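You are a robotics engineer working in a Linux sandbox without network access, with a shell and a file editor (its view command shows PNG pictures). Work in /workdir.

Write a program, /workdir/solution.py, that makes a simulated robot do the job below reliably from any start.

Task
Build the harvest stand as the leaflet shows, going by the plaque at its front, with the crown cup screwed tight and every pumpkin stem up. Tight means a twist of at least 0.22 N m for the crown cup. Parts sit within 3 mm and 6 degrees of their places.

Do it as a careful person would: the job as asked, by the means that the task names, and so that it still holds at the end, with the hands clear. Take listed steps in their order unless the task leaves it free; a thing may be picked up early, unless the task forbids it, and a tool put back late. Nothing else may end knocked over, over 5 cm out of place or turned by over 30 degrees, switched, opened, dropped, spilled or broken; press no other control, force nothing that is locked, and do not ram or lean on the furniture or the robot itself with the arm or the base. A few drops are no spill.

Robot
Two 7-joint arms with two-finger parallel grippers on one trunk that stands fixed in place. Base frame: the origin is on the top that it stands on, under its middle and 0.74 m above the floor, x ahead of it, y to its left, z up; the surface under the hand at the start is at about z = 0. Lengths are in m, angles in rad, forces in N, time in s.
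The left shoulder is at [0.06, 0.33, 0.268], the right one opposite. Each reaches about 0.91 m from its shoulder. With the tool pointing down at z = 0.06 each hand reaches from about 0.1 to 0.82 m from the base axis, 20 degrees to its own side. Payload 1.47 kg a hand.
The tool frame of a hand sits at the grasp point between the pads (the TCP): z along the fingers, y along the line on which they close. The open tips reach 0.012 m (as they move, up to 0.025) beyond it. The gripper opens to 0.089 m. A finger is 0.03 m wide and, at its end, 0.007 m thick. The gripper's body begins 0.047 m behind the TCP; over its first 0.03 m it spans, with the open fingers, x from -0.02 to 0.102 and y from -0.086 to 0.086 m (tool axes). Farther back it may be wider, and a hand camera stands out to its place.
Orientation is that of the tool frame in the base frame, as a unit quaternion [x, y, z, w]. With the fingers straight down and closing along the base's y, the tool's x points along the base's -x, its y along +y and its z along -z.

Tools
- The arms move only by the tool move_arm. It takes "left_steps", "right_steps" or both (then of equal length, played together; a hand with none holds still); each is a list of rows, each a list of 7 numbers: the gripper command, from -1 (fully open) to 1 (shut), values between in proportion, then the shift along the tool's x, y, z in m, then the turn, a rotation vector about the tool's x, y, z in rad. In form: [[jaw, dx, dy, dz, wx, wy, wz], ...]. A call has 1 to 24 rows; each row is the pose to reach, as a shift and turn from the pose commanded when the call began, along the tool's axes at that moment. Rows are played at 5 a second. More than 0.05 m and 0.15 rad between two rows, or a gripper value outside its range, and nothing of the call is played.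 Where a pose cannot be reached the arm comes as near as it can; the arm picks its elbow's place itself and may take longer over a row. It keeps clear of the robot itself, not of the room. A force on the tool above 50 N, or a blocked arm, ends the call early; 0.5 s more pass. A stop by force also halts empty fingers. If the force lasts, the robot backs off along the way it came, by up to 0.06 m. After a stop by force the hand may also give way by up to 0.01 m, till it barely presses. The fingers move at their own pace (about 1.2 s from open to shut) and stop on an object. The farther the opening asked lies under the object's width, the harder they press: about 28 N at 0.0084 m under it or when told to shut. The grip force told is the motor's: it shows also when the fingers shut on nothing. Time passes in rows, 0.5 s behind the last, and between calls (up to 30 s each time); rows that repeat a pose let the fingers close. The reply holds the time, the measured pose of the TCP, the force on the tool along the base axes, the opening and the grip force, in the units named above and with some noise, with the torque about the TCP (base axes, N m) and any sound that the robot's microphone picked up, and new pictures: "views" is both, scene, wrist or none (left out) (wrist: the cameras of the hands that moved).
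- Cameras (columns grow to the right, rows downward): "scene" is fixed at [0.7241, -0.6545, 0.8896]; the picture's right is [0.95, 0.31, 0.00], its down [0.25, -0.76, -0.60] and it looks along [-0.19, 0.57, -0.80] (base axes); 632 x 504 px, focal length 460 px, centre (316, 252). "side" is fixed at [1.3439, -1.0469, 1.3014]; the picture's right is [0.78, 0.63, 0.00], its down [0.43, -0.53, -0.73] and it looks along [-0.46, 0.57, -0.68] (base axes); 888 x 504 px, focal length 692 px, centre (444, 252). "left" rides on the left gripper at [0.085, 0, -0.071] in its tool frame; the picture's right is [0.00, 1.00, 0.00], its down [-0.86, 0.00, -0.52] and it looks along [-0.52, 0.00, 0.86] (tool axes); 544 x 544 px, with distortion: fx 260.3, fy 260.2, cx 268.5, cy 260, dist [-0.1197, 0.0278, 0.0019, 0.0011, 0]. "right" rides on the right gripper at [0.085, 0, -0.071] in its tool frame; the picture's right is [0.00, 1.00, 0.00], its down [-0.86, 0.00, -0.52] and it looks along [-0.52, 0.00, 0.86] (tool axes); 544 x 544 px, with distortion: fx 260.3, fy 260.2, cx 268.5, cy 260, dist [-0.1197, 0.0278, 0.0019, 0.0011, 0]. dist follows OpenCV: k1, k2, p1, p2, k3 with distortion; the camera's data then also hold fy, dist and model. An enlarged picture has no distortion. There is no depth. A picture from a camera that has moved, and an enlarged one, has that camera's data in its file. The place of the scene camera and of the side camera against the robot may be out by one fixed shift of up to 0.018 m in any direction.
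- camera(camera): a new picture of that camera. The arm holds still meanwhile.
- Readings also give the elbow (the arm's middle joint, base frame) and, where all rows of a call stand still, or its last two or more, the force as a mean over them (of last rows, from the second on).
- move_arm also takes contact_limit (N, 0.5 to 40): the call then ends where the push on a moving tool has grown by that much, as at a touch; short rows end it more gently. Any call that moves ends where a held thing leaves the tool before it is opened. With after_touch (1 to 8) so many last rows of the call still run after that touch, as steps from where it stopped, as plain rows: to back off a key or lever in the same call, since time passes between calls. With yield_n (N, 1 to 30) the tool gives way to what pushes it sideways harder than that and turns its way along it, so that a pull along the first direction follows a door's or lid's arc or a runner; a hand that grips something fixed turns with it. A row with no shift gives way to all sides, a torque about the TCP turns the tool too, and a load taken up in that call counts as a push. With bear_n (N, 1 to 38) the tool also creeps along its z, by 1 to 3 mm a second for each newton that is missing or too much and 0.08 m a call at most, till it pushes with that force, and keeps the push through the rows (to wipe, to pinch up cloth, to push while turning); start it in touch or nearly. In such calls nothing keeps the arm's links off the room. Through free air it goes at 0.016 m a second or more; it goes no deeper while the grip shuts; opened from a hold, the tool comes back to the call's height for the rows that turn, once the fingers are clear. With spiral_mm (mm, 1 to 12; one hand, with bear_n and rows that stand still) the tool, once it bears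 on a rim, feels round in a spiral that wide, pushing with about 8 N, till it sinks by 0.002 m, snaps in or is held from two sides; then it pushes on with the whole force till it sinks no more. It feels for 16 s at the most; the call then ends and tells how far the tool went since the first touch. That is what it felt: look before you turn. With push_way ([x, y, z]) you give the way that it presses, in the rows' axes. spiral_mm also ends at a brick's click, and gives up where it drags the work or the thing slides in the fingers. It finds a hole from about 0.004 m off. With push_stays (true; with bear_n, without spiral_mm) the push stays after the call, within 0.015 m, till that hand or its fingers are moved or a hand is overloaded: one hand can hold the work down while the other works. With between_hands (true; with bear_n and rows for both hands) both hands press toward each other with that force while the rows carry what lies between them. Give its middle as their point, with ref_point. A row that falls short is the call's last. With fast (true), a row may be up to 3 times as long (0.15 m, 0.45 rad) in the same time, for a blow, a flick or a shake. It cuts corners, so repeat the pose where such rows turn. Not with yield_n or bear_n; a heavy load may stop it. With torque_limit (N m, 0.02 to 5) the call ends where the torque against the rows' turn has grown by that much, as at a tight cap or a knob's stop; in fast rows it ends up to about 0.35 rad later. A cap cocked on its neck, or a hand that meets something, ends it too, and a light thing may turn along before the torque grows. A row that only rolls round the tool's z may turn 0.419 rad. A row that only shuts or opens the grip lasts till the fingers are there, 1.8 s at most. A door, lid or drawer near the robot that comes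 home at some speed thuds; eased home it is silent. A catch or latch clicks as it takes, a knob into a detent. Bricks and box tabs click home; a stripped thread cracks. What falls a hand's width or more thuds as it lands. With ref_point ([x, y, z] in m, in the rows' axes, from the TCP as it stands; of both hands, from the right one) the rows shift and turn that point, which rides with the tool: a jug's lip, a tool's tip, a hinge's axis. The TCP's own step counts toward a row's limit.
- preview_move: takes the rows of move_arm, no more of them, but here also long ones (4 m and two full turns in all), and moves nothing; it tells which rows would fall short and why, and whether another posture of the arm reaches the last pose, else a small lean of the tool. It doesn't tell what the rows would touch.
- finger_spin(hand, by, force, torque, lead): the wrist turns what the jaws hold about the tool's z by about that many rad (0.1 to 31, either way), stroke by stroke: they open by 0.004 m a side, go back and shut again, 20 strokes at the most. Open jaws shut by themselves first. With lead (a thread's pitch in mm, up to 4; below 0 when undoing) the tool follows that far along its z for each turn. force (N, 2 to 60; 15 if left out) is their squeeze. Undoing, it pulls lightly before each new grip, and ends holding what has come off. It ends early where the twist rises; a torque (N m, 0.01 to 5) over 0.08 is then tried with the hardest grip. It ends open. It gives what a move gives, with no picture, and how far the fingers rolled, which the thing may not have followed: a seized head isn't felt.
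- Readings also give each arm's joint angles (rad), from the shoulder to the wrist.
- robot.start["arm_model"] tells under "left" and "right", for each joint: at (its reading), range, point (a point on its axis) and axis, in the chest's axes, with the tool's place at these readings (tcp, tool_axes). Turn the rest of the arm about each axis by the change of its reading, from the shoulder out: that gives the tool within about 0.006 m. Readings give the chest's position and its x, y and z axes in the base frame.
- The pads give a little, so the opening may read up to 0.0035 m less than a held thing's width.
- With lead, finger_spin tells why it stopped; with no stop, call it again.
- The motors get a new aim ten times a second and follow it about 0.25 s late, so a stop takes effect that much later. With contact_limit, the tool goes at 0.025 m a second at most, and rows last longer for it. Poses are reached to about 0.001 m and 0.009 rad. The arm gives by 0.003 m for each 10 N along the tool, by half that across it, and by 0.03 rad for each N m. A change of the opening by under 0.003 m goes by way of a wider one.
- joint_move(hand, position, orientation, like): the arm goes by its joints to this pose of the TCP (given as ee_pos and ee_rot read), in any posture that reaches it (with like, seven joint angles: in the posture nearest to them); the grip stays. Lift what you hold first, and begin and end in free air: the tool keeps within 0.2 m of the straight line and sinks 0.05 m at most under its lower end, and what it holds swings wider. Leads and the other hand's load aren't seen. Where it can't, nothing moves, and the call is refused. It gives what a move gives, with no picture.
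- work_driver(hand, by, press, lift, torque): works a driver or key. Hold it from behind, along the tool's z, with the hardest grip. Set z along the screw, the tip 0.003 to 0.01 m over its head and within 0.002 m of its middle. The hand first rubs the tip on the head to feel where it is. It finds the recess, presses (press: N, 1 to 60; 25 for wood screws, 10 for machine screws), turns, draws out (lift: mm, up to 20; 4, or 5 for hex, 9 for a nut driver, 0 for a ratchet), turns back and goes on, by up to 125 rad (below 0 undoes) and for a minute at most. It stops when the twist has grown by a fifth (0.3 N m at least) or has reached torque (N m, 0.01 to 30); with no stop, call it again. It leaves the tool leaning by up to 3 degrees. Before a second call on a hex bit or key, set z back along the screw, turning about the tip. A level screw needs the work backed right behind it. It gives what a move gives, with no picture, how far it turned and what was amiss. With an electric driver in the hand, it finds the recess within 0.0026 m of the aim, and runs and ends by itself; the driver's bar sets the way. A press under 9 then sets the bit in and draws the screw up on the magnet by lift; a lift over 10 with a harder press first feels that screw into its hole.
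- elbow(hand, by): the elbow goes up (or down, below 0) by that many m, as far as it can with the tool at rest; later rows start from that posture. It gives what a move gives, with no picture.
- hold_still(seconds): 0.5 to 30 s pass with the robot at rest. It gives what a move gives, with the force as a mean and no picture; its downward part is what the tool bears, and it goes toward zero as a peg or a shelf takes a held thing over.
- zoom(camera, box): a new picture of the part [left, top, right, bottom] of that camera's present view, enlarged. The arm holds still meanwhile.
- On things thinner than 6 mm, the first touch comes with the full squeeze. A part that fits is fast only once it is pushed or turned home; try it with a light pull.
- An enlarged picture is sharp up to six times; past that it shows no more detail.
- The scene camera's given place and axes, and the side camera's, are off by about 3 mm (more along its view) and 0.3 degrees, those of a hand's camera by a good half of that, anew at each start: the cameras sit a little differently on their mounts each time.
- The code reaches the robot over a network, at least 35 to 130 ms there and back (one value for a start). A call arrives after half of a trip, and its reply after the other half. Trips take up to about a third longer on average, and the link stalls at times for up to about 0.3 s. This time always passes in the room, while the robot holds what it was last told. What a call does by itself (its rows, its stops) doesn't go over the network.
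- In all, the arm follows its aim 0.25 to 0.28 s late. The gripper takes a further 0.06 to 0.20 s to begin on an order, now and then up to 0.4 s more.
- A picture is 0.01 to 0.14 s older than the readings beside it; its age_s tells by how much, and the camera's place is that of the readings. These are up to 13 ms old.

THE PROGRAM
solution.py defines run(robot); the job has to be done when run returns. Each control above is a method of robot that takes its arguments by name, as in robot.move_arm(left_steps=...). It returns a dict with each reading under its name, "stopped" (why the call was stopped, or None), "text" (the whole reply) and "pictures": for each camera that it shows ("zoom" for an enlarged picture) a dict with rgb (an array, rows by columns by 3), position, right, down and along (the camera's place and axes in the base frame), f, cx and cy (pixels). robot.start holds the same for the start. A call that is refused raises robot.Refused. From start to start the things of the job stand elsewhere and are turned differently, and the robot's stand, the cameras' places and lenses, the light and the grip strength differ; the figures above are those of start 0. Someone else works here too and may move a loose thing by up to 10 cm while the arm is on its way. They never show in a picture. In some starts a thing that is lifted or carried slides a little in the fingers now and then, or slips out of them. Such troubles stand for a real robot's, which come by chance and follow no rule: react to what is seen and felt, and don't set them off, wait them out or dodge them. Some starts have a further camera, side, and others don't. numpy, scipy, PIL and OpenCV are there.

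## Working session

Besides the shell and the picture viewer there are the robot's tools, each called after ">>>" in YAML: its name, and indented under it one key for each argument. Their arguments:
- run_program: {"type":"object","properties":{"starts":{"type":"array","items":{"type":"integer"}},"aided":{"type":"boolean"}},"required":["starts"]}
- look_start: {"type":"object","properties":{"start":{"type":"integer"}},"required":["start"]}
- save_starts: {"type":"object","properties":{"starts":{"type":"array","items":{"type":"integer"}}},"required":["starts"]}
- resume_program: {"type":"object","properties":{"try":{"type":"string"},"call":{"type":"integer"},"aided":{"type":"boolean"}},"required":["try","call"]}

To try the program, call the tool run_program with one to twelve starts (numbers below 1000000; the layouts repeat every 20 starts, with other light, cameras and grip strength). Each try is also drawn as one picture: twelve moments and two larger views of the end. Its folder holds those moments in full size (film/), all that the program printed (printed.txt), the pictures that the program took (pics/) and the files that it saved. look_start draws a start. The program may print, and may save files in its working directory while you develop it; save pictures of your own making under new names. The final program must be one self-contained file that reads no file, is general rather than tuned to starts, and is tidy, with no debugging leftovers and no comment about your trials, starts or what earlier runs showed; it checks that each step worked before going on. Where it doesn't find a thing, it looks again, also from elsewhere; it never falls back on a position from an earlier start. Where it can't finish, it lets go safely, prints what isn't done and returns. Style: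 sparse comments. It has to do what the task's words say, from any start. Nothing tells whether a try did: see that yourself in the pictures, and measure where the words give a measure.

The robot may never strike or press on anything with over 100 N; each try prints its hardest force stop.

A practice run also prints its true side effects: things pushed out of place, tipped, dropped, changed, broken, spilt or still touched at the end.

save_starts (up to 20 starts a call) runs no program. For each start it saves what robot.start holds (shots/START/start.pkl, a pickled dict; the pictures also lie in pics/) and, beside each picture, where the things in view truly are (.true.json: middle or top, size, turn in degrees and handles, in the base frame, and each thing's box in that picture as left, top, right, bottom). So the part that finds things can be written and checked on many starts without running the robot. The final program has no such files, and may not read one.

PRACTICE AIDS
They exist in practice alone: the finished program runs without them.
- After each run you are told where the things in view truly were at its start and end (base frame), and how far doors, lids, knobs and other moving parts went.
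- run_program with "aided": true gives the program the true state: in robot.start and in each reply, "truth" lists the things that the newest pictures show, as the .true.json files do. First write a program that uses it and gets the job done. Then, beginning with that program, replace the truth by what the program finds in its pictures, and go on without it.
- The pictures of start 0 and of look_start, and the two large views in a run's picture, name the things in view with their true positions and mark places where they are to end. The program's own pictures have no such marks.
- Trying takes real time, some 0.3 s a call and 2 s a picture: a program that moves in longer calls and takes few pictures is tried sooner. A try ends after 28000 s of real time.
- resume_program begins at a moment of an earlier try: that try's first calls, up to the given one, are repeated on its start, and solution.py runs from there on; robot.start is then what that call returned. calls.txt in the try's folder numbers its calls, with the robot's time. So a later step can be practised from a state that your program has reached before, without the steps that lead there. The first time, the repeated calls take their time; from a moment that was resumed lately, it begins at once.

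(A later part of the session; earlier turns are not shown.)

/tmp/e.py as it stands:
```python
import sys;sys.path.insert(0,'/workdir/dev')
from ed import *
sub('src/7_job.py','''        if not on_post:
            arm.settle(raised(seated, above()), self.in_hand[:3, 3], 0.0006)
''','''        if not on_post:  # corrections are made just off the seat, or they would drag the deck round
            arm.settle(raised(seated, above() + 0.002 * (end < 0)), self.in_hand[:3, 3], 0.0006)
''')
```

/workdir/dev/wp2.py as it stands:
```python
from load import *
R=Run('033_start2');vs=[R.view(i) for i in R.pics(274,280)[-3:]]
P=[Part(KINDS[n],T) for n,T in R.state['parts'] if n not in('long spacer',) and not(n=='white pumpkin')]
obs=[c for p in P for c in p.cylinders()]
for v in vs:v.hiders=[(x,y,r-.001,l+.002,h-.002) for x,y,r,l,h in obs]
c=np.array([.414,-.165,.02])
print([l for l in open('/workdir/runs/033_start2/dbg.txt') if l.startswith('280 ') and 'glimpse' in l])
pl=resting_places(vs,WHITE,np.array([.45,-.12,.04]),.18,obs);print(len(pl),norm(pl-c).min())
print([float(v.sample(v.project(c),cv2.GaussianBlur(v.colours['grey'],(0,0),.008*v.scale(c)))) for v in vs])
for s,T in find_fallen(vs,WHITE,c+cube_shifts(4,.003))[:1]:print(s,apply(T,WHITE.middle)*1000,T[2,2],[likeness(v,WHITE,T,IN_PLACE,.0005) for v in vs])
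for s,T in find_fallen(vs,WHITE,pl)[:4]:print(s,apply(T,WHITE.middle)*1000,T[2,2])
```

```bash
cd /workdir/dev && mv nt.py rate_notes.py && rm -f nt.pkl __pycache__/nt.* && sed -i "s/nt.pkl/rated.pkl/" rate_notes.py && python3 rate_notes.py 2>&1 | tail -50; python3 wp2.py 2>&1 | tail
```

```text
025 17 864 [ 652 -108   26] 2 0.6 like [0.65 0.58 0.58] skin [0.95 0.8  0.9 ] sat 0.10 around 0.27
025 3 304 [ 499 -183   25] 73 0.59 like [0.4  0.71 0.65] skin [0.87 0.92 0.97] sat 0.10 around 0.28
025 3 327 [ 582 -352   28] 0 0.51 like [0.48 0.46 0.59] skin [0.91 0.89 0.95] sat 0.07 around 0.25
025 3 401 [ 423 -408   27] 2 0.58 like [0.59 0.53 0.62] skin [0.94 0.85 0.95] sat 0.09 around 0.29
025 4 391 [ 399 -157   24] 84 0.54 like [0.47 0.65 0.51] skin [0.87 0.96 0.9 ] sat 0.09 around 0.28
025 4 415 [ 584 -416   27] 0 0.59 like [0.6  0.53 0.62] skin [0.89 0.92 0.97] sat 0.07 around 0.29
025 4 467 [ 555 -225   26] 0 0.59 like [0.57 0.64 0.56] skin [0.91 0.96 0.97] sat 0.07 around 0.28
025 6 409 [ 446 -349   27] 5 0.58 like [0.63 0.56 0.55] skin [0.9  0.85 0.95] sat 0.08 around 0.23
025 6 499 [ 423 -390   26] 3 0.56 like [0.55 0.55 0.58] skin [0.9  0.8  0.93] sat 0.10 around 0.23
025 6 524 [ 422 -390   26] 3 0.59 like [0.62 0.53 0.63] skin [0.91 0.8  0.93] sat 0.10 around 0.22
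025 7 543 [ 404 -439   26] 4 0.56 like [0.55 0.52 0.6 ] skin [0.93 0.85 0.93] sat 0.08 around 0.29
025 7 711 [407 225  27] 3 0.56 like [0.57 0.54 0.58] skin [0.93 0.85 0.92] sat 0.08 around 0.33
025 7 801 [407 225  27] 2 0.55 like [0.63 0.51 0.51] skin [0.91 0.83 0.89] sat 0.08 around 0.33
025 7 842 [406 226  28] 0 0.57 like [0.61 0.5  0.61] skin [0.92 0.86 0.91] sat 0.08 around 0.33
025 7 883 [406 225  27] 2 0.58 like [0.66 0.5  0.57] skin [0.93 0.85 0.92] sat 0.09 around 0.32
025 7 924 [408 225  27] 2 0.58 like [0.63 0.53 0.57] skin [0.92 0.86 0.93] sat 0.09 around 0.32
025 7 965 [407 225  27] 4 0.56 like [0.58 0.51 0.6 ] skin [0.92 0.84 0.92] sat 0.09 around 0.33
025 7 1005 [406 226  27] 3 0.57 like [0.67 0.54 0.52] skin [0.94 0.86 0.92] sat 0.08 around 0.33
027 11 279 [ 398 -461   27] 4 0.54 like [0.58 0.54 0.52] skin [0.89 0.78 0.88] sat 0.11 around 0.27
033 12 447 [ 388 -286   28] 34 0.4 like [0.44 0.4  0.54] skin [0.75 0.61 0.77] sat 0.16 around 0.18
033 12 469 [ 607 -343   29] 151 0.4 like [0.45 0.47 0.53] skin [0.68 0.64 0.74] sat 0.16 around 0.22
033 12 494 [ 590 -438   49] 8 0.11 like [0.01 0.42 0.  ] skin [0.46 0.67 0.54] sat 0.22 around 0.22
033 12 508 [ 580 -437   27] 4 0.55 like [0.64 0.43 0.59] skin [0.88 0.78 0.91] sat 0.10 around 0.23
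033 14 363 [ 463 -135   44] 24 0.41 like [0.36 0.42 0.46] skin [0.82 0.83 0.87] sat 0.09 around 0.09
033 14 381 [ 584 -454   27] 3 0.52 like [0.57 0.48 0.58] skin [0.81 0.69 0.87] sat 0.13 around 0.20
033 16 367 [ 393 -454   25] 4 0.52 like [0.54 0.53 0.54] skin [0.92 0.75 0.91] sat 0.09 around 0.33
033 4 307 [ 416 -304   33] 92 0.56 like [0.55 0.56 0.57] skin [0.94 0.95 0.95] sat 0.07 around 0.28
033 4 332 [ 583 -427   27] 0 0.6 like [0.6  0.57 0.64] skin [0.9  0.92 0.97] sat 0.06 around 0.28
033 57 414 [ 552 -236   29] 31 0.41 like [0.52 0.47 0.46] skin [0.75 0.7  0.67] sat 0.15 around 0.27
033 57 437 [ 657 -116   29] 26 0.51 like [0.53 0.45 0.71] skin [0.75 0.69 0.78] sat 0.15 around 0.24
033 57 458 [ 521 -238   29] 149 0.37 like [0.53 0.49 0.44] skin [0.73 0.62 0.6 ] sat 0.17 around 0.27
033 57 472 [ 521 -239   29] 31 0.37 like [0.53 0.51 0.44] skin [0.72 0.63 0.59] sat 0.18 around 0.27
033 57 486 [ 521 -238   29] 149 0.38 like [0.54 0.48 0.47] skin [0.72 0.63 0.6 ] sat 0.17 around 0.26
033 57 504 [ 521 -238   29] 149 0.38 like [0.54 0.49 0.46] skin [0.71 0.63 0.61] sat 0.17 around 0.26
033 61 317 [ 381 -196   20] 6 0.35 like [0.03 0.49 0.52] skin [0.97 0.83 0.85] sat 0.13 around -0.09
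033 61 328 [ 381 -196   20] 0 0.32 like [0.01 0.43 0.52] skin [0.97 0.81 0.87] sat 0.13 around -0.18
033 61 348 [ 381 -196   20] 8 0.32 like [0.02 0.48 0.45] skin [0.97 0.83 0.88] sat 0.13 around -0.18
033 61 368 [ 381 -196   19] 3 0.33 like [0.02 0.53 0.44] skin [0.96 0.83 0.88] sat 0.13 around -0.18
033 61 548 [ 381 -196   20] 3 0.36 like [0.03 0.54 0.5 ] skin [0.97 0.85 0.9 ] sat 0.13 around -0.09
033 61 559 [ 381 -196   19] 3 0.34 like [0.01 0.5  0.51] skin [0.97 0.82 0.9 ] sat 0.13 around -0.18
033 63 341 [ 408 -354   26] 0 0.56 like [0.55 0.54 0.61] skin [0.92 0.81 0.93] sat 0.09 around 0.24
thumb pot 0.6 [0.92 0.93 0.94 0.96]
thyme plug 0.38 [0.05 0.12 0.37 0.41 0.41 0.49 0.5  0.5  0.5  0.51 0.51 0.52 0.53 0.53 0.54 0.54 0.55 0.55 0.55 0.55 0.55 0.56 0.56 0.56 0.56 0.57 0.57 0.6  0.61 0.61 0.61]
white pumpkin 0.38 [0.11 0.32 0.32 0.33 0.34 0.35 0.36 0.37 0.37 0.38 0.38 0.4  0.4  0.41 0.41 0.51 0.52 0.52 0.54 0.55 0.56 0.56 0.6 ]
orange pumpkin 0.38 [0.63 0.64 0.72 0.73]
candle 0.48 [0.82 0.89 0.9  1.03 1.03 1.05]
crown cup 0.48 [0.66 0.93 0.93 0.94]
candle cup 0.52 [0.76 0.84 0.9  0.99 0.99 1.   1.03 1.03 1.04]
long spacer 0.62 [0.77 0.81 0.82 0.87 0.87 0.9 ]
short spacer 0.62 [0.93]
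['280    glimpse white pumpkin [448.58, 34.84, 50.5] 0.16\n', '280    glimpse white pumpkin [454.08, -106.66, 31.0] 0.15\n', '280    glimpse white pumpkin [411.58, -165.16, 21.0] 0.14\n']
10550 0.0014142135623731135
[0.5477733612060547, 0.5782619714736938, 0.6920390129089355]
0.14366106332261472 [ 411.5 -165.    21. ] 0.9192639830638456 [array([0.36]), array([0.26]), array([0.35])]
0.16413227642473605 [448.   34.5  52. ] -0.19842104586406104
0.14402545985208015 [ 454.  -106.5   31. ] -0.4682179765068558
0.14366106332261472 [ 411.5 -165.    21. ] 0.9192639830638456
0.13466620601370669 [563.  -36.5  30. ] -0.1486099527805028
```

```bash
cd /workdir && wc -l src/*.py && cat dev/mk.sh && cat dev/e.py && cat src/7_job.py
```

```text
  102 src/1_geom.py
  106 src/2_kit.py
  549 src/3_view.py
  192 src/4_arm.py
   91 src/5_plan.py
  344 src/6_bench.py
  530 src/7_job.py
 1914 total
cd /workdir
if [ "$1" = final ]; then cat src/*.py | grep -v '#DBG' > solution.py; else cat src/*.py $@ dev/hook.py > solution.py; fi
python3 -c "import solution"
def edit(p,*pairs):
    p='/workdir/src/'+p;s=open(p).read()
    for a,b in zip(pairs[::2],pairs[1::2]):
        assert s.count(a)==1,(a,s.count(a));s=s.replace(a,b)
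    open(p,'w').write(s)
# ---------------------------------------------------------------- the job

ATTEMPTS = 30
RIGHTING_TILTS = np.linspace(-0.6, 1.1, 13)
PLAY = 0.001
NUDGE = 0.05
PITCH_MM = 1.25
TIGHTENING, PROOF = 0.45, 0.27      # N m: asked of the wrist, and then to be measured on the cup


@dataclass(eq=False)
class Step:
    """A place of the leaflet: seat is in the frame of the part under it, which is met entry above the seat."""
    kind: Kind
    under: "Step" = None
    seat: np.ndarray = None
    entry: float = 0.0
    part: Part = None
    tries: int = 0
    failed_picks: int = 0

    @property
    def support(self):
        return self.under.part

    @property
    def ideal(self):
        return (self.support.pose if self.under.kind in (BASE, CROWN) else self.under.ideal) @ pose(self.seat)

    @property
    def goal(self):
        """The seat, with its play used to make up for the errors of the parts under it."""
        seat = self.support.pose @ pose(self.seat)
        error = (self.ideal - seat)[:3, 3] * [1, 1, 0]
        return pose(unit(error) * min(norm(error), PLAY * self.has_play)) @ seat

    @property
    def has_play(self):
        return self.kind not in (PLUG, *ON_POST)


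def leaflet(base):
    """The steps of the leaflet in their order; the rings are counted from the plaque."""
    def in_rings(kind, plate, first):
        return [Step(kind, plate, distance * heading(bearing) + plate.kind.floor * UP, plate.kind.ring_height)
                for bearing, distance, _ in plate.kind.rings[first::2]]

    def inside(kind, holders):
        return [Step(kind, h, h.kind.floor * UP, h.kind.height - h.kind.floor) for h in holders]

    def on_post(kind, z):
        return [Step(kind, base, z * UP, (STUD_TOP if kind is CROWN else POST_TOP) - z)]

    pots, deck, crown = in_rings(POT, base, 1), on_post(DECK, 0.119), on_post(CROWN, 0.1925)
    cups = in_rings(CUP, deck[0], 1)
    return (pots + inside(PLUG, pots) + in_rings(WHITE, base, 0) + on_post(LONG, BASE_TOP) + deck
            + cups + inside(CANDLE, cups) + in_rings(ORANGE, deck[0], 0)
            + on_post(SHORT, 0.143) + crown + inside(ORANGE, crown))


class Builder(Bench):
    def __init__(self, robot):
        super().__init__(robot)
        self.steps = leaflet(Step(BASE))
        self.busy = None
        self.reviewed = False
        self.failed_grips = 0
        self.tightness = 0.0

    # ---- choosing a grip

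    def best_yaw(self, arm, part, T, tilt, spare, rise):
        """The cost and the hand's yaw for holding the part where it stands at T."""
        kind, foot = part.kind, T[:3, 3]
        body = hand_points(kind.width + spare)
        cylinders = [c for c in self.obstacles(part)
                     if c[4] > foot[2] + 0.012 and (norm(c[:2] - foot[:2]) > 0.01 or c[2] < 0.012)]
        yaws = yaw_of(T) + np.arange(0, 2 * PI, PI / 2 if kind.is_square else PI / 18)
        return min((self.awkwardness(arm, grip_pose(kind, foot, yaw, tilt), body, cylinders, rise)
                    + 0.1 * abs(wrap(yaw - arm.bearing(foot))), yaw) for yaw in yaws)

    def plan(self, part, step):
        """The arm, its tilt and its yaws at both ends that suit a step best."""
        options = []
        for arm, tilt in product(self.arms, part.kind.tilts):
            pick_cost, pick_yaw = self.best_yaw(arm, part, part.pose, tilt, 0.022, 0.12)
            place_cost, place_yaw = self.best_yaw(arm, part, step.goal, tilt, 0.012, step.entry + 0.05)
            cost = pick_cost + place_cost + 2 * abs(tilt) + norm((part.foot - arm.shoulder)[:2])
            options.append((cost, arm, tilt, pick_yaw, place_yaw))
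        return cheapest(options)[1:]

    def plan_spot(self, arm, part, tilt):
        """The cost, a place where a part has stood and the hand's yaw for setting this one down there."""
        def cost(spot, yaw):
            if_it_topples = min(arm.strain(raised(grip_pose(kind, spot, yaw, -0.35), 0.05)), 3)
            return self.awkwardness(arm, grip_pose(kind, spot, yaw, tilt), body, cylinders, 0.1) + if_it_topples

        kind, cylinders = part.kind, self.obstacles(part)
        body = hand_points(kind.width + 0.02)
        cramped = [max(kind.radius + 0.02 - clearance(spot[None] - UP, cylinders), 0) / 0.005 for spot in self.spots]
        options = [(crowding ** 2 + cost(spot, yaw), spot, yaw)
                   for crowding, spot in zip(cramped, self.spots) if crowding < min(cramped) + 2
                   for yaw in np.arange(0, 2 * PI, PI / 9)]
        return cheapest(options)

    def plan_righting(self, part):
        """The arm, grip, width and final tilt that get a stray part into the clear, and as upright as can be."""
        kind, axis = part.kind, part.pose[:3, 2]
        hull = apply(part.pose, np.vstack([kind.hull, kind.height * UP]))
        centre = apply(part.pose, min(kind.pinch, kind.middle[2] + 0.013) * UP)
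        ground = self.obstacles(part) + [TABLE]
        tall = [c for c in ground if c[4] > centre[2] + 0.08]
        side = min(part.pose[:3, :2].T, key=lambda v: abs(v[2])) if kind.is_square else np.cross(UP, axis)
        yaws = np.arctan2(side[1], side[0]) + np.arange(0, 2 * PI, PI / 2 if kind.is_square else PI / 12)
        options = []
        for arm in self.arms:
            end_costs = np.array([self.plan_spot(arm, part, tilt)[0] for tilt in RIGHTING_TILTS])
            for yaw, tilt in product(yaws, RIGHTING_TILTS):
                across = heading(yaw + PI / 2)
                width, skew = np.ptp(hull @ across), np.arcsin(min(abs(axis @ across), 1))
                middle = centre + ((hull @ across).min() + width / 2 - centre @ across) * across
                grip = hand_pose(middle, yaw, tilt) @ pose([0, 0, -PAD])
                body = np.vstack([hand_points(width), hand_points(width + 0.014)])
                points = apply(grip, body)
                lift = max((ceiling(points, ground, 0.001) + 0.002 - points[:, 2]).max(), 0)
                lean = np.arctan2(axis @ heading(yaw), axis[2]) + tilt - RIGHTING_TILTS
                costs = np.minimum(end_costs, 30) + 14 * ramp(np.arccos(np.cos(lean) * np.cos(skew)), 0.1, PI) ** 0.5
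                cost = (costs.min() + (lift / 0.007) ** 2 + 8 * np.sin(2 * skew) ** 2 + 99 * (width > OPEN - 0.012)
                        + self.awkwardness(arm, grip, body, tall, 0.1) + 0.5 * abs(tilt))
                options.append((cost, arm, raised(grip, min(lift, 0.02)), width, RIGHTING_TILTS[costs.argmin()]))
        dbg("   righting cost", float(min(o[0] for o in options)))  #DBG
        return cheapest(options)[1:]

    def plan_levelling(self, deck):
        """Likewise for the deck, which can be held by its hub alone."""
        body = hand_points(DECK.width + 0.014)
        tall = [c for c in self.obstacles(deck) if c[4] > deck.foot[2] + 0.012]
        options = []
        for arm, tilt in product(self.arms, (-0.4, 0.0, 0.5)):
            end_cost = self.plan_spot(arm, deck, tilt)[0]
            for quarter in range(4):
                grip = deck.pose @ grip_pose(DECK, 0 * UP, quarter * PI / 2, tilt)
                cost = end_cost + self.awkwardness(arm, grip, body, tall, 0.1) + 10 * grip[2, 2]
                options.append((cost, arm, grip, DECK.width, tilt))
        return cheapest(options)[1:]

    def plan_nudge(self, part):
        """The arm and both ends of a push with shut fingers that takes a part away from its neighbours."""
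        hull, middle = apply(part.pose, part.kind.hull), apply(part.pose, part.kind.middle)
        ground = self.obstacles(part) + [TABLE]
        walls = [c for c in ground if c[4] > hull[:, 2].min() + 0.012 and c[3] < hull[:, 2].max()] + [MAST]
        tall = [c for c in ground if c[4] > middle[2] + 0.08]
        body, options = hand_points(0.0), []
        for bearing in np.arange(0, 2 * PI, PI / 12):
            way = heading(bearing)
            behind = ((middle - bounds(part.kind, part.pose)) @ way).max() + 0.02
            room = [clearance(hull - UP + s * way, walls) for s in np.linspace(0, NUDGE, 4)]
            merit = (150 * min(room[-1], 0.035) + 600 * (min(room) - room[0])
                     - 20 * norm((self.spots - middle - NUDGE * way)[:, :2]).min())
            for arm, quarter, tilt in product(self.arms, range(4), (0.0, 0.6)):
                start = hand_pose(middle - behind * way, bearing + quarter * PI / 2, tilt) @ pose([0, 0, -0.018])
                end = pose((NUDGE + 0.01) * way) @ start
                points = np.vstack([apply(T, body) for T in (start, *between(start, end, 4))])
                lift = max((ceiling(points, ground, 0.003) + 0.003 - points[:, 2]).max(), 0)
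                cost = (lift / 0.005) ** 2 + sum(self.awkwardness(arm, T, body, tall, 0.1) for T in (start, end))
                options.append((cost + tilt - merit, arm, raised(start, lift), raised(end, lift)))
        dbg("   nudge cost", float(min(o[0] for o in options)))  #DBG
        return cheapest(options)[1:]

    # ---- handling

    def measure_held(self, arm):
        """Measures how the part lies between the fingers."""
        kind = self.held.kind
        view = arm.look(bounds(kind, arm.tool @ self.in_hand, 0.016))
        T, _ = find_held(view, kind, view.tool @ self.in_hand)
        change = inverse(view.tool @ self.in_hand) @ T  #DBG
        dbg("   held", change[:3, 3] * 1000, np.degrees(turn_of(change)), _, arm.gap * 1000)  #DBG
        self.in_hand = inverse(view.tool) @ T

    def pick(self, arm, part, yaw, tilt):
        kind, turn = part.kind, yaw - yaw_of(part.pose)
        hold = grip_pose(kind, 0 * UP, turn, tilt)
        hover = kind.height - kind.pinch + 0.028 + 0.012 * (kind is DECK)
        arm.opening = kind.width + (0.010 if kind is DECK else 0.022)
        self.travel(arm, raised(part.pose @ hold, hover + 0.06))
        part.pose, match = pinpoint([self.look_at(arm, part, 0.03)], kind, part.pose, 0.018)
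        dbg("  far", match)  #DBG
        if match > kind.least_match:
            arm.move(raised(part.pose @ hold, hover))
            part.pose, match = pinpoint([self.look_at(arm, part, 0.014)], kind, part.pose)
        dbg("  pick", part.foot * 1000, match)  #DBG
        if match <= kind.least_match:
            raise Trouble(f"the {kind.name} is not where it was")
        arm.move(raised(part.pose @ hold, hover), part.pose @ hold, contact_limit=5)
        arm.grip(kind.width)
        dbg("   gap", arm.gap * 1000, float(arm.read("finger_force")), (inverse(part.pose @ hold) @ arm.tool)[:3, 3] * 1000, arm.read("ft_force"))  #DBG
        self.held, part.support = part, None
        self.in_hand = pose(apply(inverse(arm.tool), part.foot) * [1, 0, 1], -turn_of(hand_pose(UP, 0.0, tilt)))
        arm.move(raised(arm.tool, 0.004), raised(arm.tool, 0.02))
        self.measure_held(arm)

    def sight_support(self, arm, step):
        """Measures the part that is to carry the held one."""
        support = step.support
        view = self.look_at(arm, support, points=apply(support.pose, POST_END) if step.kind in ON_POST else None)
        T, match = fit([view], support.kind, support.pose, on_table(support.kind) * [0.3, 0.3, 0, 0, 0, 0.05])
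        dbg("   support", (apply(T, step.seat) - step.goal[:3, 3])[:2] * 1000, np.degrees(yaw_of(inverse(support.pose) @ T)), match, len(outline(view, support.kind, T)[0]))  #DBG
        if match < 0.42:
            raise Trouble(f"the {support.kind.name} is not where it was")
        self.shift(support, T)

    def lower(self, arm, step, seated):
        """Lowers the held part to its seat, feeling for the bore where it goes over the post."""
        def above():
            return arm.tool[2, 3] - seated[2, 3]

        support, end = step.support, -0.001
        if support.kind in (POT, CROWN):
            lowest = apply(seated, hand_points(arm.gap))[:, 2].min()
            end = max(end, support.foot[2] + support.kind.height + 0.001 - lowest)
        heights = np.r_[np.arange(step.entry - 0.002, end + 0.003, -0.02), end + 0.003, end + 0.001, end, end]
        on_post = step.kind in ON_POST
        arm.play([raised(seated, height) for height in heights], contact_limit=6 if on_post else 4)
        dbg("   down", (arm.tool - seated)[:3, 3] * 1000, arm.read("ft_force"))  #DBG
        deep_enough = 0.0095 if step.kind is CROWN else end + 0.004
        for _ in range(3 * on_post):
            if above() > deep_enough:
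                arm.play([arm.tool] * 3, bear_n=8, spiral_mm=3, push_way=(-arm.tool[2, :3]).tolist())
                dbg("   spiral", (arm.tool - seated)[:3, 3] * 1000, LOG[-1][2]["stopped"])  #DBG
            if above() > deep_enough:
                arm.play([raised(arm.tool, height - above()) for height in heights[-4:]], contact_limit=6)
                dbg("   down", (arm.tool - seated)[:3, 3] * 1000, arm.read("ft_force"))  #DBG
        if above() > deep_enough:
            raise Trouble(f"the {step.kind.name} did not go down to its seat")
        if not on_post:  # corrections are made just off the seat, or they would drag the deck round
            arm.settle(raised(seated, above() + 0.002 * (end < 0)), self.in_hand[:3, 3], 0.0006)

    def place(self, arm, step, yaw):
        part, kind = self.held, step.kind
        turn = upright(0, 0, 0, yaw - yaw_of(step.goal))

        def aim(height):
            return raised(step.goal @ turn @ inverse(self.in_hand), height)

        aside = 0.13 * heading(yaw + arm.side * PI / 2) if kind is DECK else -0.045 * heading(yaw)
        self.travel(arm, pose(aside * (kind in ON_POST)) @ aim(step.entry + 0.05))
        self.sight_support(arm, step)
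        self.measure_held(arm)
        if kind in ON_POST:
            arm.move(aim(step.entry + 0.05), aim(step.entry + 0.02))
        arm.move(aim(step.entry + 0.003), contact_limit=4)
        self.measure_held(arm)
        arm.settle(aim(step.entry + 0.002), self.in_hand[:3, 3], 0.0004 if kind.is_square else 0.0008)
        self.lower(arm, step, aim(0.0))
        if kind is CROWN:
            self.screw(arm, step)
        step.part, part.support, part.pose = part, step.support, step.goal
        self.release(arm)

    def release(self, arm):
        kind = self.held.kind
        arm.set_opening(max(kind.width + 0.012, arm.loaded * (arm.gap + 0.012)))
        self.held = None
        arm.move(raised(arm.tool, 0.02), raised(arm.tool, kind.height - kind.pinch + 0.06 + 0.06 * (kind is DECK)))

    def set_down(self, arm, tilt):
        """Sets the held part down in a free place, from where it has to be found anew."""
        part = self.held
        _, spot, yaw = self.plan_spot(arm, part, tilt)
        T = hand_pose([0, 0, 0], yaw, tilt)
        lowest = apply(T, np.vstack([apply(self.in_hand, part.kind.hull), hand_points(arm.gap)]))[:, 2].min()
        T = pose(spot - [*apply(T @ self.in_hand, part.kind.middle)[:2], lowest]) @ T
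        self.travel(arm, raised(T, 0.08))
        arm.play([raised(T, height) for height in (0.01, 0.004, 0.0, -0.003, -0.003)], contact_limit=4)
        dbg("   set down", spot * 1000, np.degrees([yaw, tilt]), (arm.tool - T)[:3, 3] * 1000, arm.read("ft_force"))  #DBG
        part.pose = arm.tool @ self.in_hand
        self.release(arm)
        self.lose(part)
        found = self.examine(part.kind, part.pose)
        if not found or found.fallen:
            arm.mishaps.append(T)

    def right(self, part):
        """Takes up a part that has fallen or is in the way, and stands it in a free place."""
        arm, grip, width, tilt = self.plan_levelling(part) if part.kind is DECK else self.plan_righting(part)
        dbg("RIGHT", part.kind.name, arm.name, grip[:3, 3] * 1000, np.degrees(hand_angles(grip)), np.degrees(tilt), width * 1000)  #DBG
        self.busy = arm, part
        self.failed_grips += 1
        arm.opening = width + 0.014
        self.travel(arm, raised(grip, 0.14))
        arm.play([raised(grip, height) for height in (0.03, 0.01, 0.003, 0.0, 0.0)], contact_limit=4)
        dbg("   at", (arm.tool - grip)[:3, 3] * 1000, arm.read("ft_force"))  #DBG
        if arm.tool[2, 3] > grip[2, 3] + 0.012:
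            raise arm.mishap(grip, "met something")
        arm.move(raised(arm.tool, 0.001))
        arm.grip(width, 0.005)
        dbg("   gap", arm.gap * 1000, arm.read("ft_force"))  #DBG
        self.held, self.in_hand = part, inverse(arm.tool) @ part.pose
        arm.move(raised(arm.tool, 0.03), contact_limit=12)
        self.failed_grips = 0
        self.set_down(arm, tilt)

    def nudge(self, part):
        """Pushes a part that the fingers cannot get round a little way into the open."""
        arm, start, end = self.plan_nudge(part)
        dbg("NUDGE", part.kind.name, arm.name, start[:3, 3] * 1000, end[:3, 3] * 1000, np.degrees(hand_angles(start)))  #DBG
        self.busy, self.failed_grips = (arm, part), 0
        arm.opening = 0.002
        self.travel(arm, raised(start, 0.14))
        arm.move(start, contact_limit=4)
        arm.play([end], contact_limit=4)
        dbg("   pushed", (arm.tool - start)[:3, 3] * 1000, arm.read("ft_force"))  #DBG
        free = pose(0.1 * (start - end)[:3, 3]) @ arm.tool
        arm.move(free, raised(free, 0.1))
        self.lose(part)
        self.search(apply(part.pose, part.kind.middle) + (free - start)[:3, 3])

    def screw(self, arm, step):
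        """Starts the crown cup on its thread, runs it down, and measures the twist that it then holds."""
        axis = step.goal
        arm.play([axis @ upright(0, 0, 0, -0.1 * k) @ inverse(axis) @ arm.tool for k in range(1, 13)], bear_n=4)
        dbg("   started", (arm.tool @ self.in_hand - axis)[:3, 3] * 1000, LOG[-1][2]["stopped"])  #DBG
        foot = np.r_[axis[:2, 3], axis[2, 3] + 0.007]
        arm.set_opening(CROWN.width + 0.012)
        for _ in range(8):
            with suppress(Trouble):
                arm.swing(grip_pose(CROWN, foot, arm.bearing(foot), 0.0))
                reply = arm.call("finger_spin", hand=arm.name, by=15, lead=PITCH_MM, torque=TIGHTENING)
                dbg("   spin", reply["stopped"], reply.get("fingers rolled"), (arm.tool @ self.in_hand - axis)[:3, 3] * 1000)  #DBG
                foot[2] = max(foot[2] - 0.003, axis[2, 3])
                self.tightness = self.twist(arm) if reply["stopped"] else 0.0
                if self.tightness >= PROOF:
                    return
        raise GiveUp("the crown cup did not come tight")

    @staticmethod
    def twist(arm):
        """The twist that the crown cup bears, in a grip no harder than needed so that the reading stays calm."""
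        for squeeze in (0.006, 0.0075):
            arm.set_opening(CROWN.width - squeeze)
            twists = [0.0, 0.0]
            while len(twists) < 8 and min(twists[-2:]) < PROOF:
                arm.play([arm.tool @ upright(0, 0, 0, 0.02)])
                twists.append(arm.read("ft_torque")[2])
            dbg("   twist", np.array(twists), float(arm.read("finger_force")))  #DBG
            arm.set_opening(CROWN.width + 0.012)
            if min(twists[-2:]) >= PROOF:
                break
        return min(twists[-2:])

    # ---- steps

    def is_done(self, step):
        return step.part in self.parts and step.part.support is not None

    def check(self, step, within):
        """Leaves a part that stands too far from its place to be picked up again."""
        part = step.part
        dbg("   check", part.kind.name, (part.pose - step.goal)[:2, 3] * 1000, np.degrees(yaw_of(inverse(step.goal) @ part.pose)))  #DBG
        if step.has_play and not self.carries(part) and norm((part.pose - step.goal)[:2, 3]) > within:
            part.support = step.part = None

    def install(self, part, step):
        arm, tilt, pick_yaw, place_yaw = self.plan(part, step)
        dbg(step.kind.name, arm.name, "tilt", tilt, np.degrees(wrap(np.array([pick_yaw, place_yaw]))))  #DBG
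        self.busy = arm, part
        step.failed_picks += 1
        self.pick(arm, part, pick_yaw, tilt)
        step.failed_picks = 0
        self.place(arm, step, place_yaw)
        self.inspect(arm, step)

    def inspect(self, arm, step):
        part = step.part
        T, match = pinpoint([self.look_at(arm, part, 0.02)], part.kind, part.pose)
        dbg("   placed", float(match))  #DBG
        if match > part.kind.least_match:
            part.pose = T
        elif step.kind not in ON_POST:
            raise Trouble(f"the {part.kind.name} does not show in its place")
        self.check(step, min(0.0015 + 0.0002 * step.tries, 0.0025))

    def is_turned(self, step):
        if not step.kind.is_square or not self.is_done(step):
            return False
        return abs(wrap(yaw_of(step.part.pose) - yaw_of(step.goal), PI / 2)) > (0.022 if step.kind is DECK else 0.06)

    def square_up(self, step):
        """Brings a part that has turned on the post into line, by pinching it."""
        part = step.part
        arm, tilt, _, yaw = self.plan(part, step)
        dbg("SQUARE", part.kind.name, arm.name, tilt, np.degrees(yaw))  #DBG
        grip = grip_pose(part.kind, step.goal[:3, 3], yaw, tilt)
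        self.busy = arm, part
        arm.opening = part.kind.width + 0.012
        self.travel(arm, raised(grip, step.entry + 0.03))
        arm.move(grip, contact_limit=5)
        arm.settle(grip, PAD * UP, 0.0004)
        arm.grip(part.kind.width)
        self.held, part.pose = part, step.goal
        self.release(arm)
        self.inspect(arm, step)

    def lose(self, part):
        self.parts.remove(part)
        self.set_leads(part.foot)

    def recover(self):
        """Rises clear after a trouble, frees the hand, and looks at how things stand."""
        arm, part = self.busy
        if self.held:
            part.pose = arm.tool @ self.in_hand
        near_stand = self.off_stand(part.foot) < 0.08
        arm.call("hold_still", seconds=1.0)
        if not arm.loaded:
            self.held = None
            arm.set_opening(max(arm.gap, part.kind.width + 0.012))
        arm.play([raised(arm.tool, np.clip(HIGH - arm.tool[2, 3], 0, 0.1))])
        if self.held:
            self.set_down(arm, hand_angles(arm.tool)[1])
        elif part in self.loose(part.kind):
            self.lose(part)
        self.busy = None
        if near_stand:
            self.review()

    def take_stock(self, views, centre, reach):
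        """Also notes missing parts that have landed in their seats."""
        super().take_stock(views, centre, reach)
        for step in self.steps:
            vacant = not self.is_done(step) and (step.support is self.base or self.is_done(step.under))
            if vacant and self.missing()[step.kind] and step.kind is not CROWN:
                part = Part(step.kind, step.goal, step.support)
                if self.verify(views, part):
                    self.parts.append(part)
                    step.part = part

    def review(self):
        """Looks the stand over."""
        self.search(self.base.foot, 0.18 if any(self.missing().values()) else 0.14)
        for step in filter(self.is_done, self.steps):
            self.check(step, 0.0027)
        self.reviewed = True

    def strays(self, wanted):
        """Loose parts that have to be cleared away before the work can go on."""
        def in_the_way(part):
            if part.kind is DECK:
                return self.off_stand(part.foot) < 0.07
            seats = [step.goal[:3, 3] for step in self.steps if step.kind is part.kind and step.support]
            seated = any(norm(seat - part.foot) < 0.012 for seat in seats)
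            return self.off_stand(part.foot) < 0 and part.kind is not wanted and not seated

        return [part for kind in KIT for part in self.loose(kind) if part.fallen or in_the_way(part)]

    def advance(self, step):
        """Does the next thing that a step needs."""
        part = None if self.strays(step.kind) else self.find(step.kind)
        strays = self.strays(step.kind)
        former = self.steps[self.steps.index(step) - 1]
        self.reviewed = False
        if strays:
            stray = max(strays, key=lambda stray: (stray.kind is DECK, stray.foot[2]))
            hemmed_in = self.failed_grips > (1 if stray.foot[2] < 0.06 else 5)
            (self.nudge if hemmed_in else self.right)(stray)
        elif self.is_turned(former) and step.tries < 6:
            self.square_up(former)
        elif part and step.failed_picks > 2:
            step.failed_picks = 0
            self.right(part)
        elif part and step is self.next_step():
            self.install(part, step)
        self.busy = None

    def next_step(self):
        return next((step for step in self.steps if not self.is_done(step)), self.steps[-1])

    def work_through(self):
        """Does the steps in their order, looking the stand over before the deck covers it and at the end."""
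        while True:
            step = self.next_step()
            step.tries += 1
            if step.tries > ATTEMPTS:
                raise GiveUp(f"the {step.kind.name} could not be set in its place")
            try:
                if self.busy:
                    self.recover()
                elif not self.reviewed and (step.kind is DECK or self.is_done(step)):
                    self.review()
                elif self.is_done(step):
                    return
                else:
                    self.advance(step)
            except Trouble as trouble:
                print(f"{trouble}; trying again")
                dbg("TROUBLE", str(trouble))  #DBG

    def build(self):
        persist(self.survey)
        self.steps[0].under.part = self.base
        for kind in KIT:
            persist(self.find, kind)
        self.work_through()
        worst = max(norm((step.part.pose - step.ideal)[:3, 3]) for step in self.steps if step.has_play)
        print(f"The stand is built: the crown cup bore {self.tightness:.2f} N m, "
              f"and the loose parts sit within {1000 * worst:.1f} mm of their places.")

    def let_go(self, arm):
        """Frees a hand, as gently as it can be done, and takes it away from the work."""
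        if arm.loaded:
            with suppress(Trouble):
                self.set_down(arm, hand_angles(arm.tool)[1])
        with suppress(Trouble):
            if arm.loaded:
                arm.play([raised(arm.tool, -arm.tool[2, 3])], contact_limit=4)
                self.release(arm)
            self.held = None
            self.park(arm)


def run(robot):
    builder = Builder(robot)
    try:
        builder.build()
    except Exception as reason:
        undone = [step.kind.name for step in builder.steps if not builder.is_done(step)]
        print(f"Stopping, as {reason}. Not in place: {', '.join(undone) or 'nothing that was seen'}.")
    for arm in sorted(builder.arms, key=lambda arm: arm.tool[2, 3] - arm.loaded):
        builder.let_go(arm)
```

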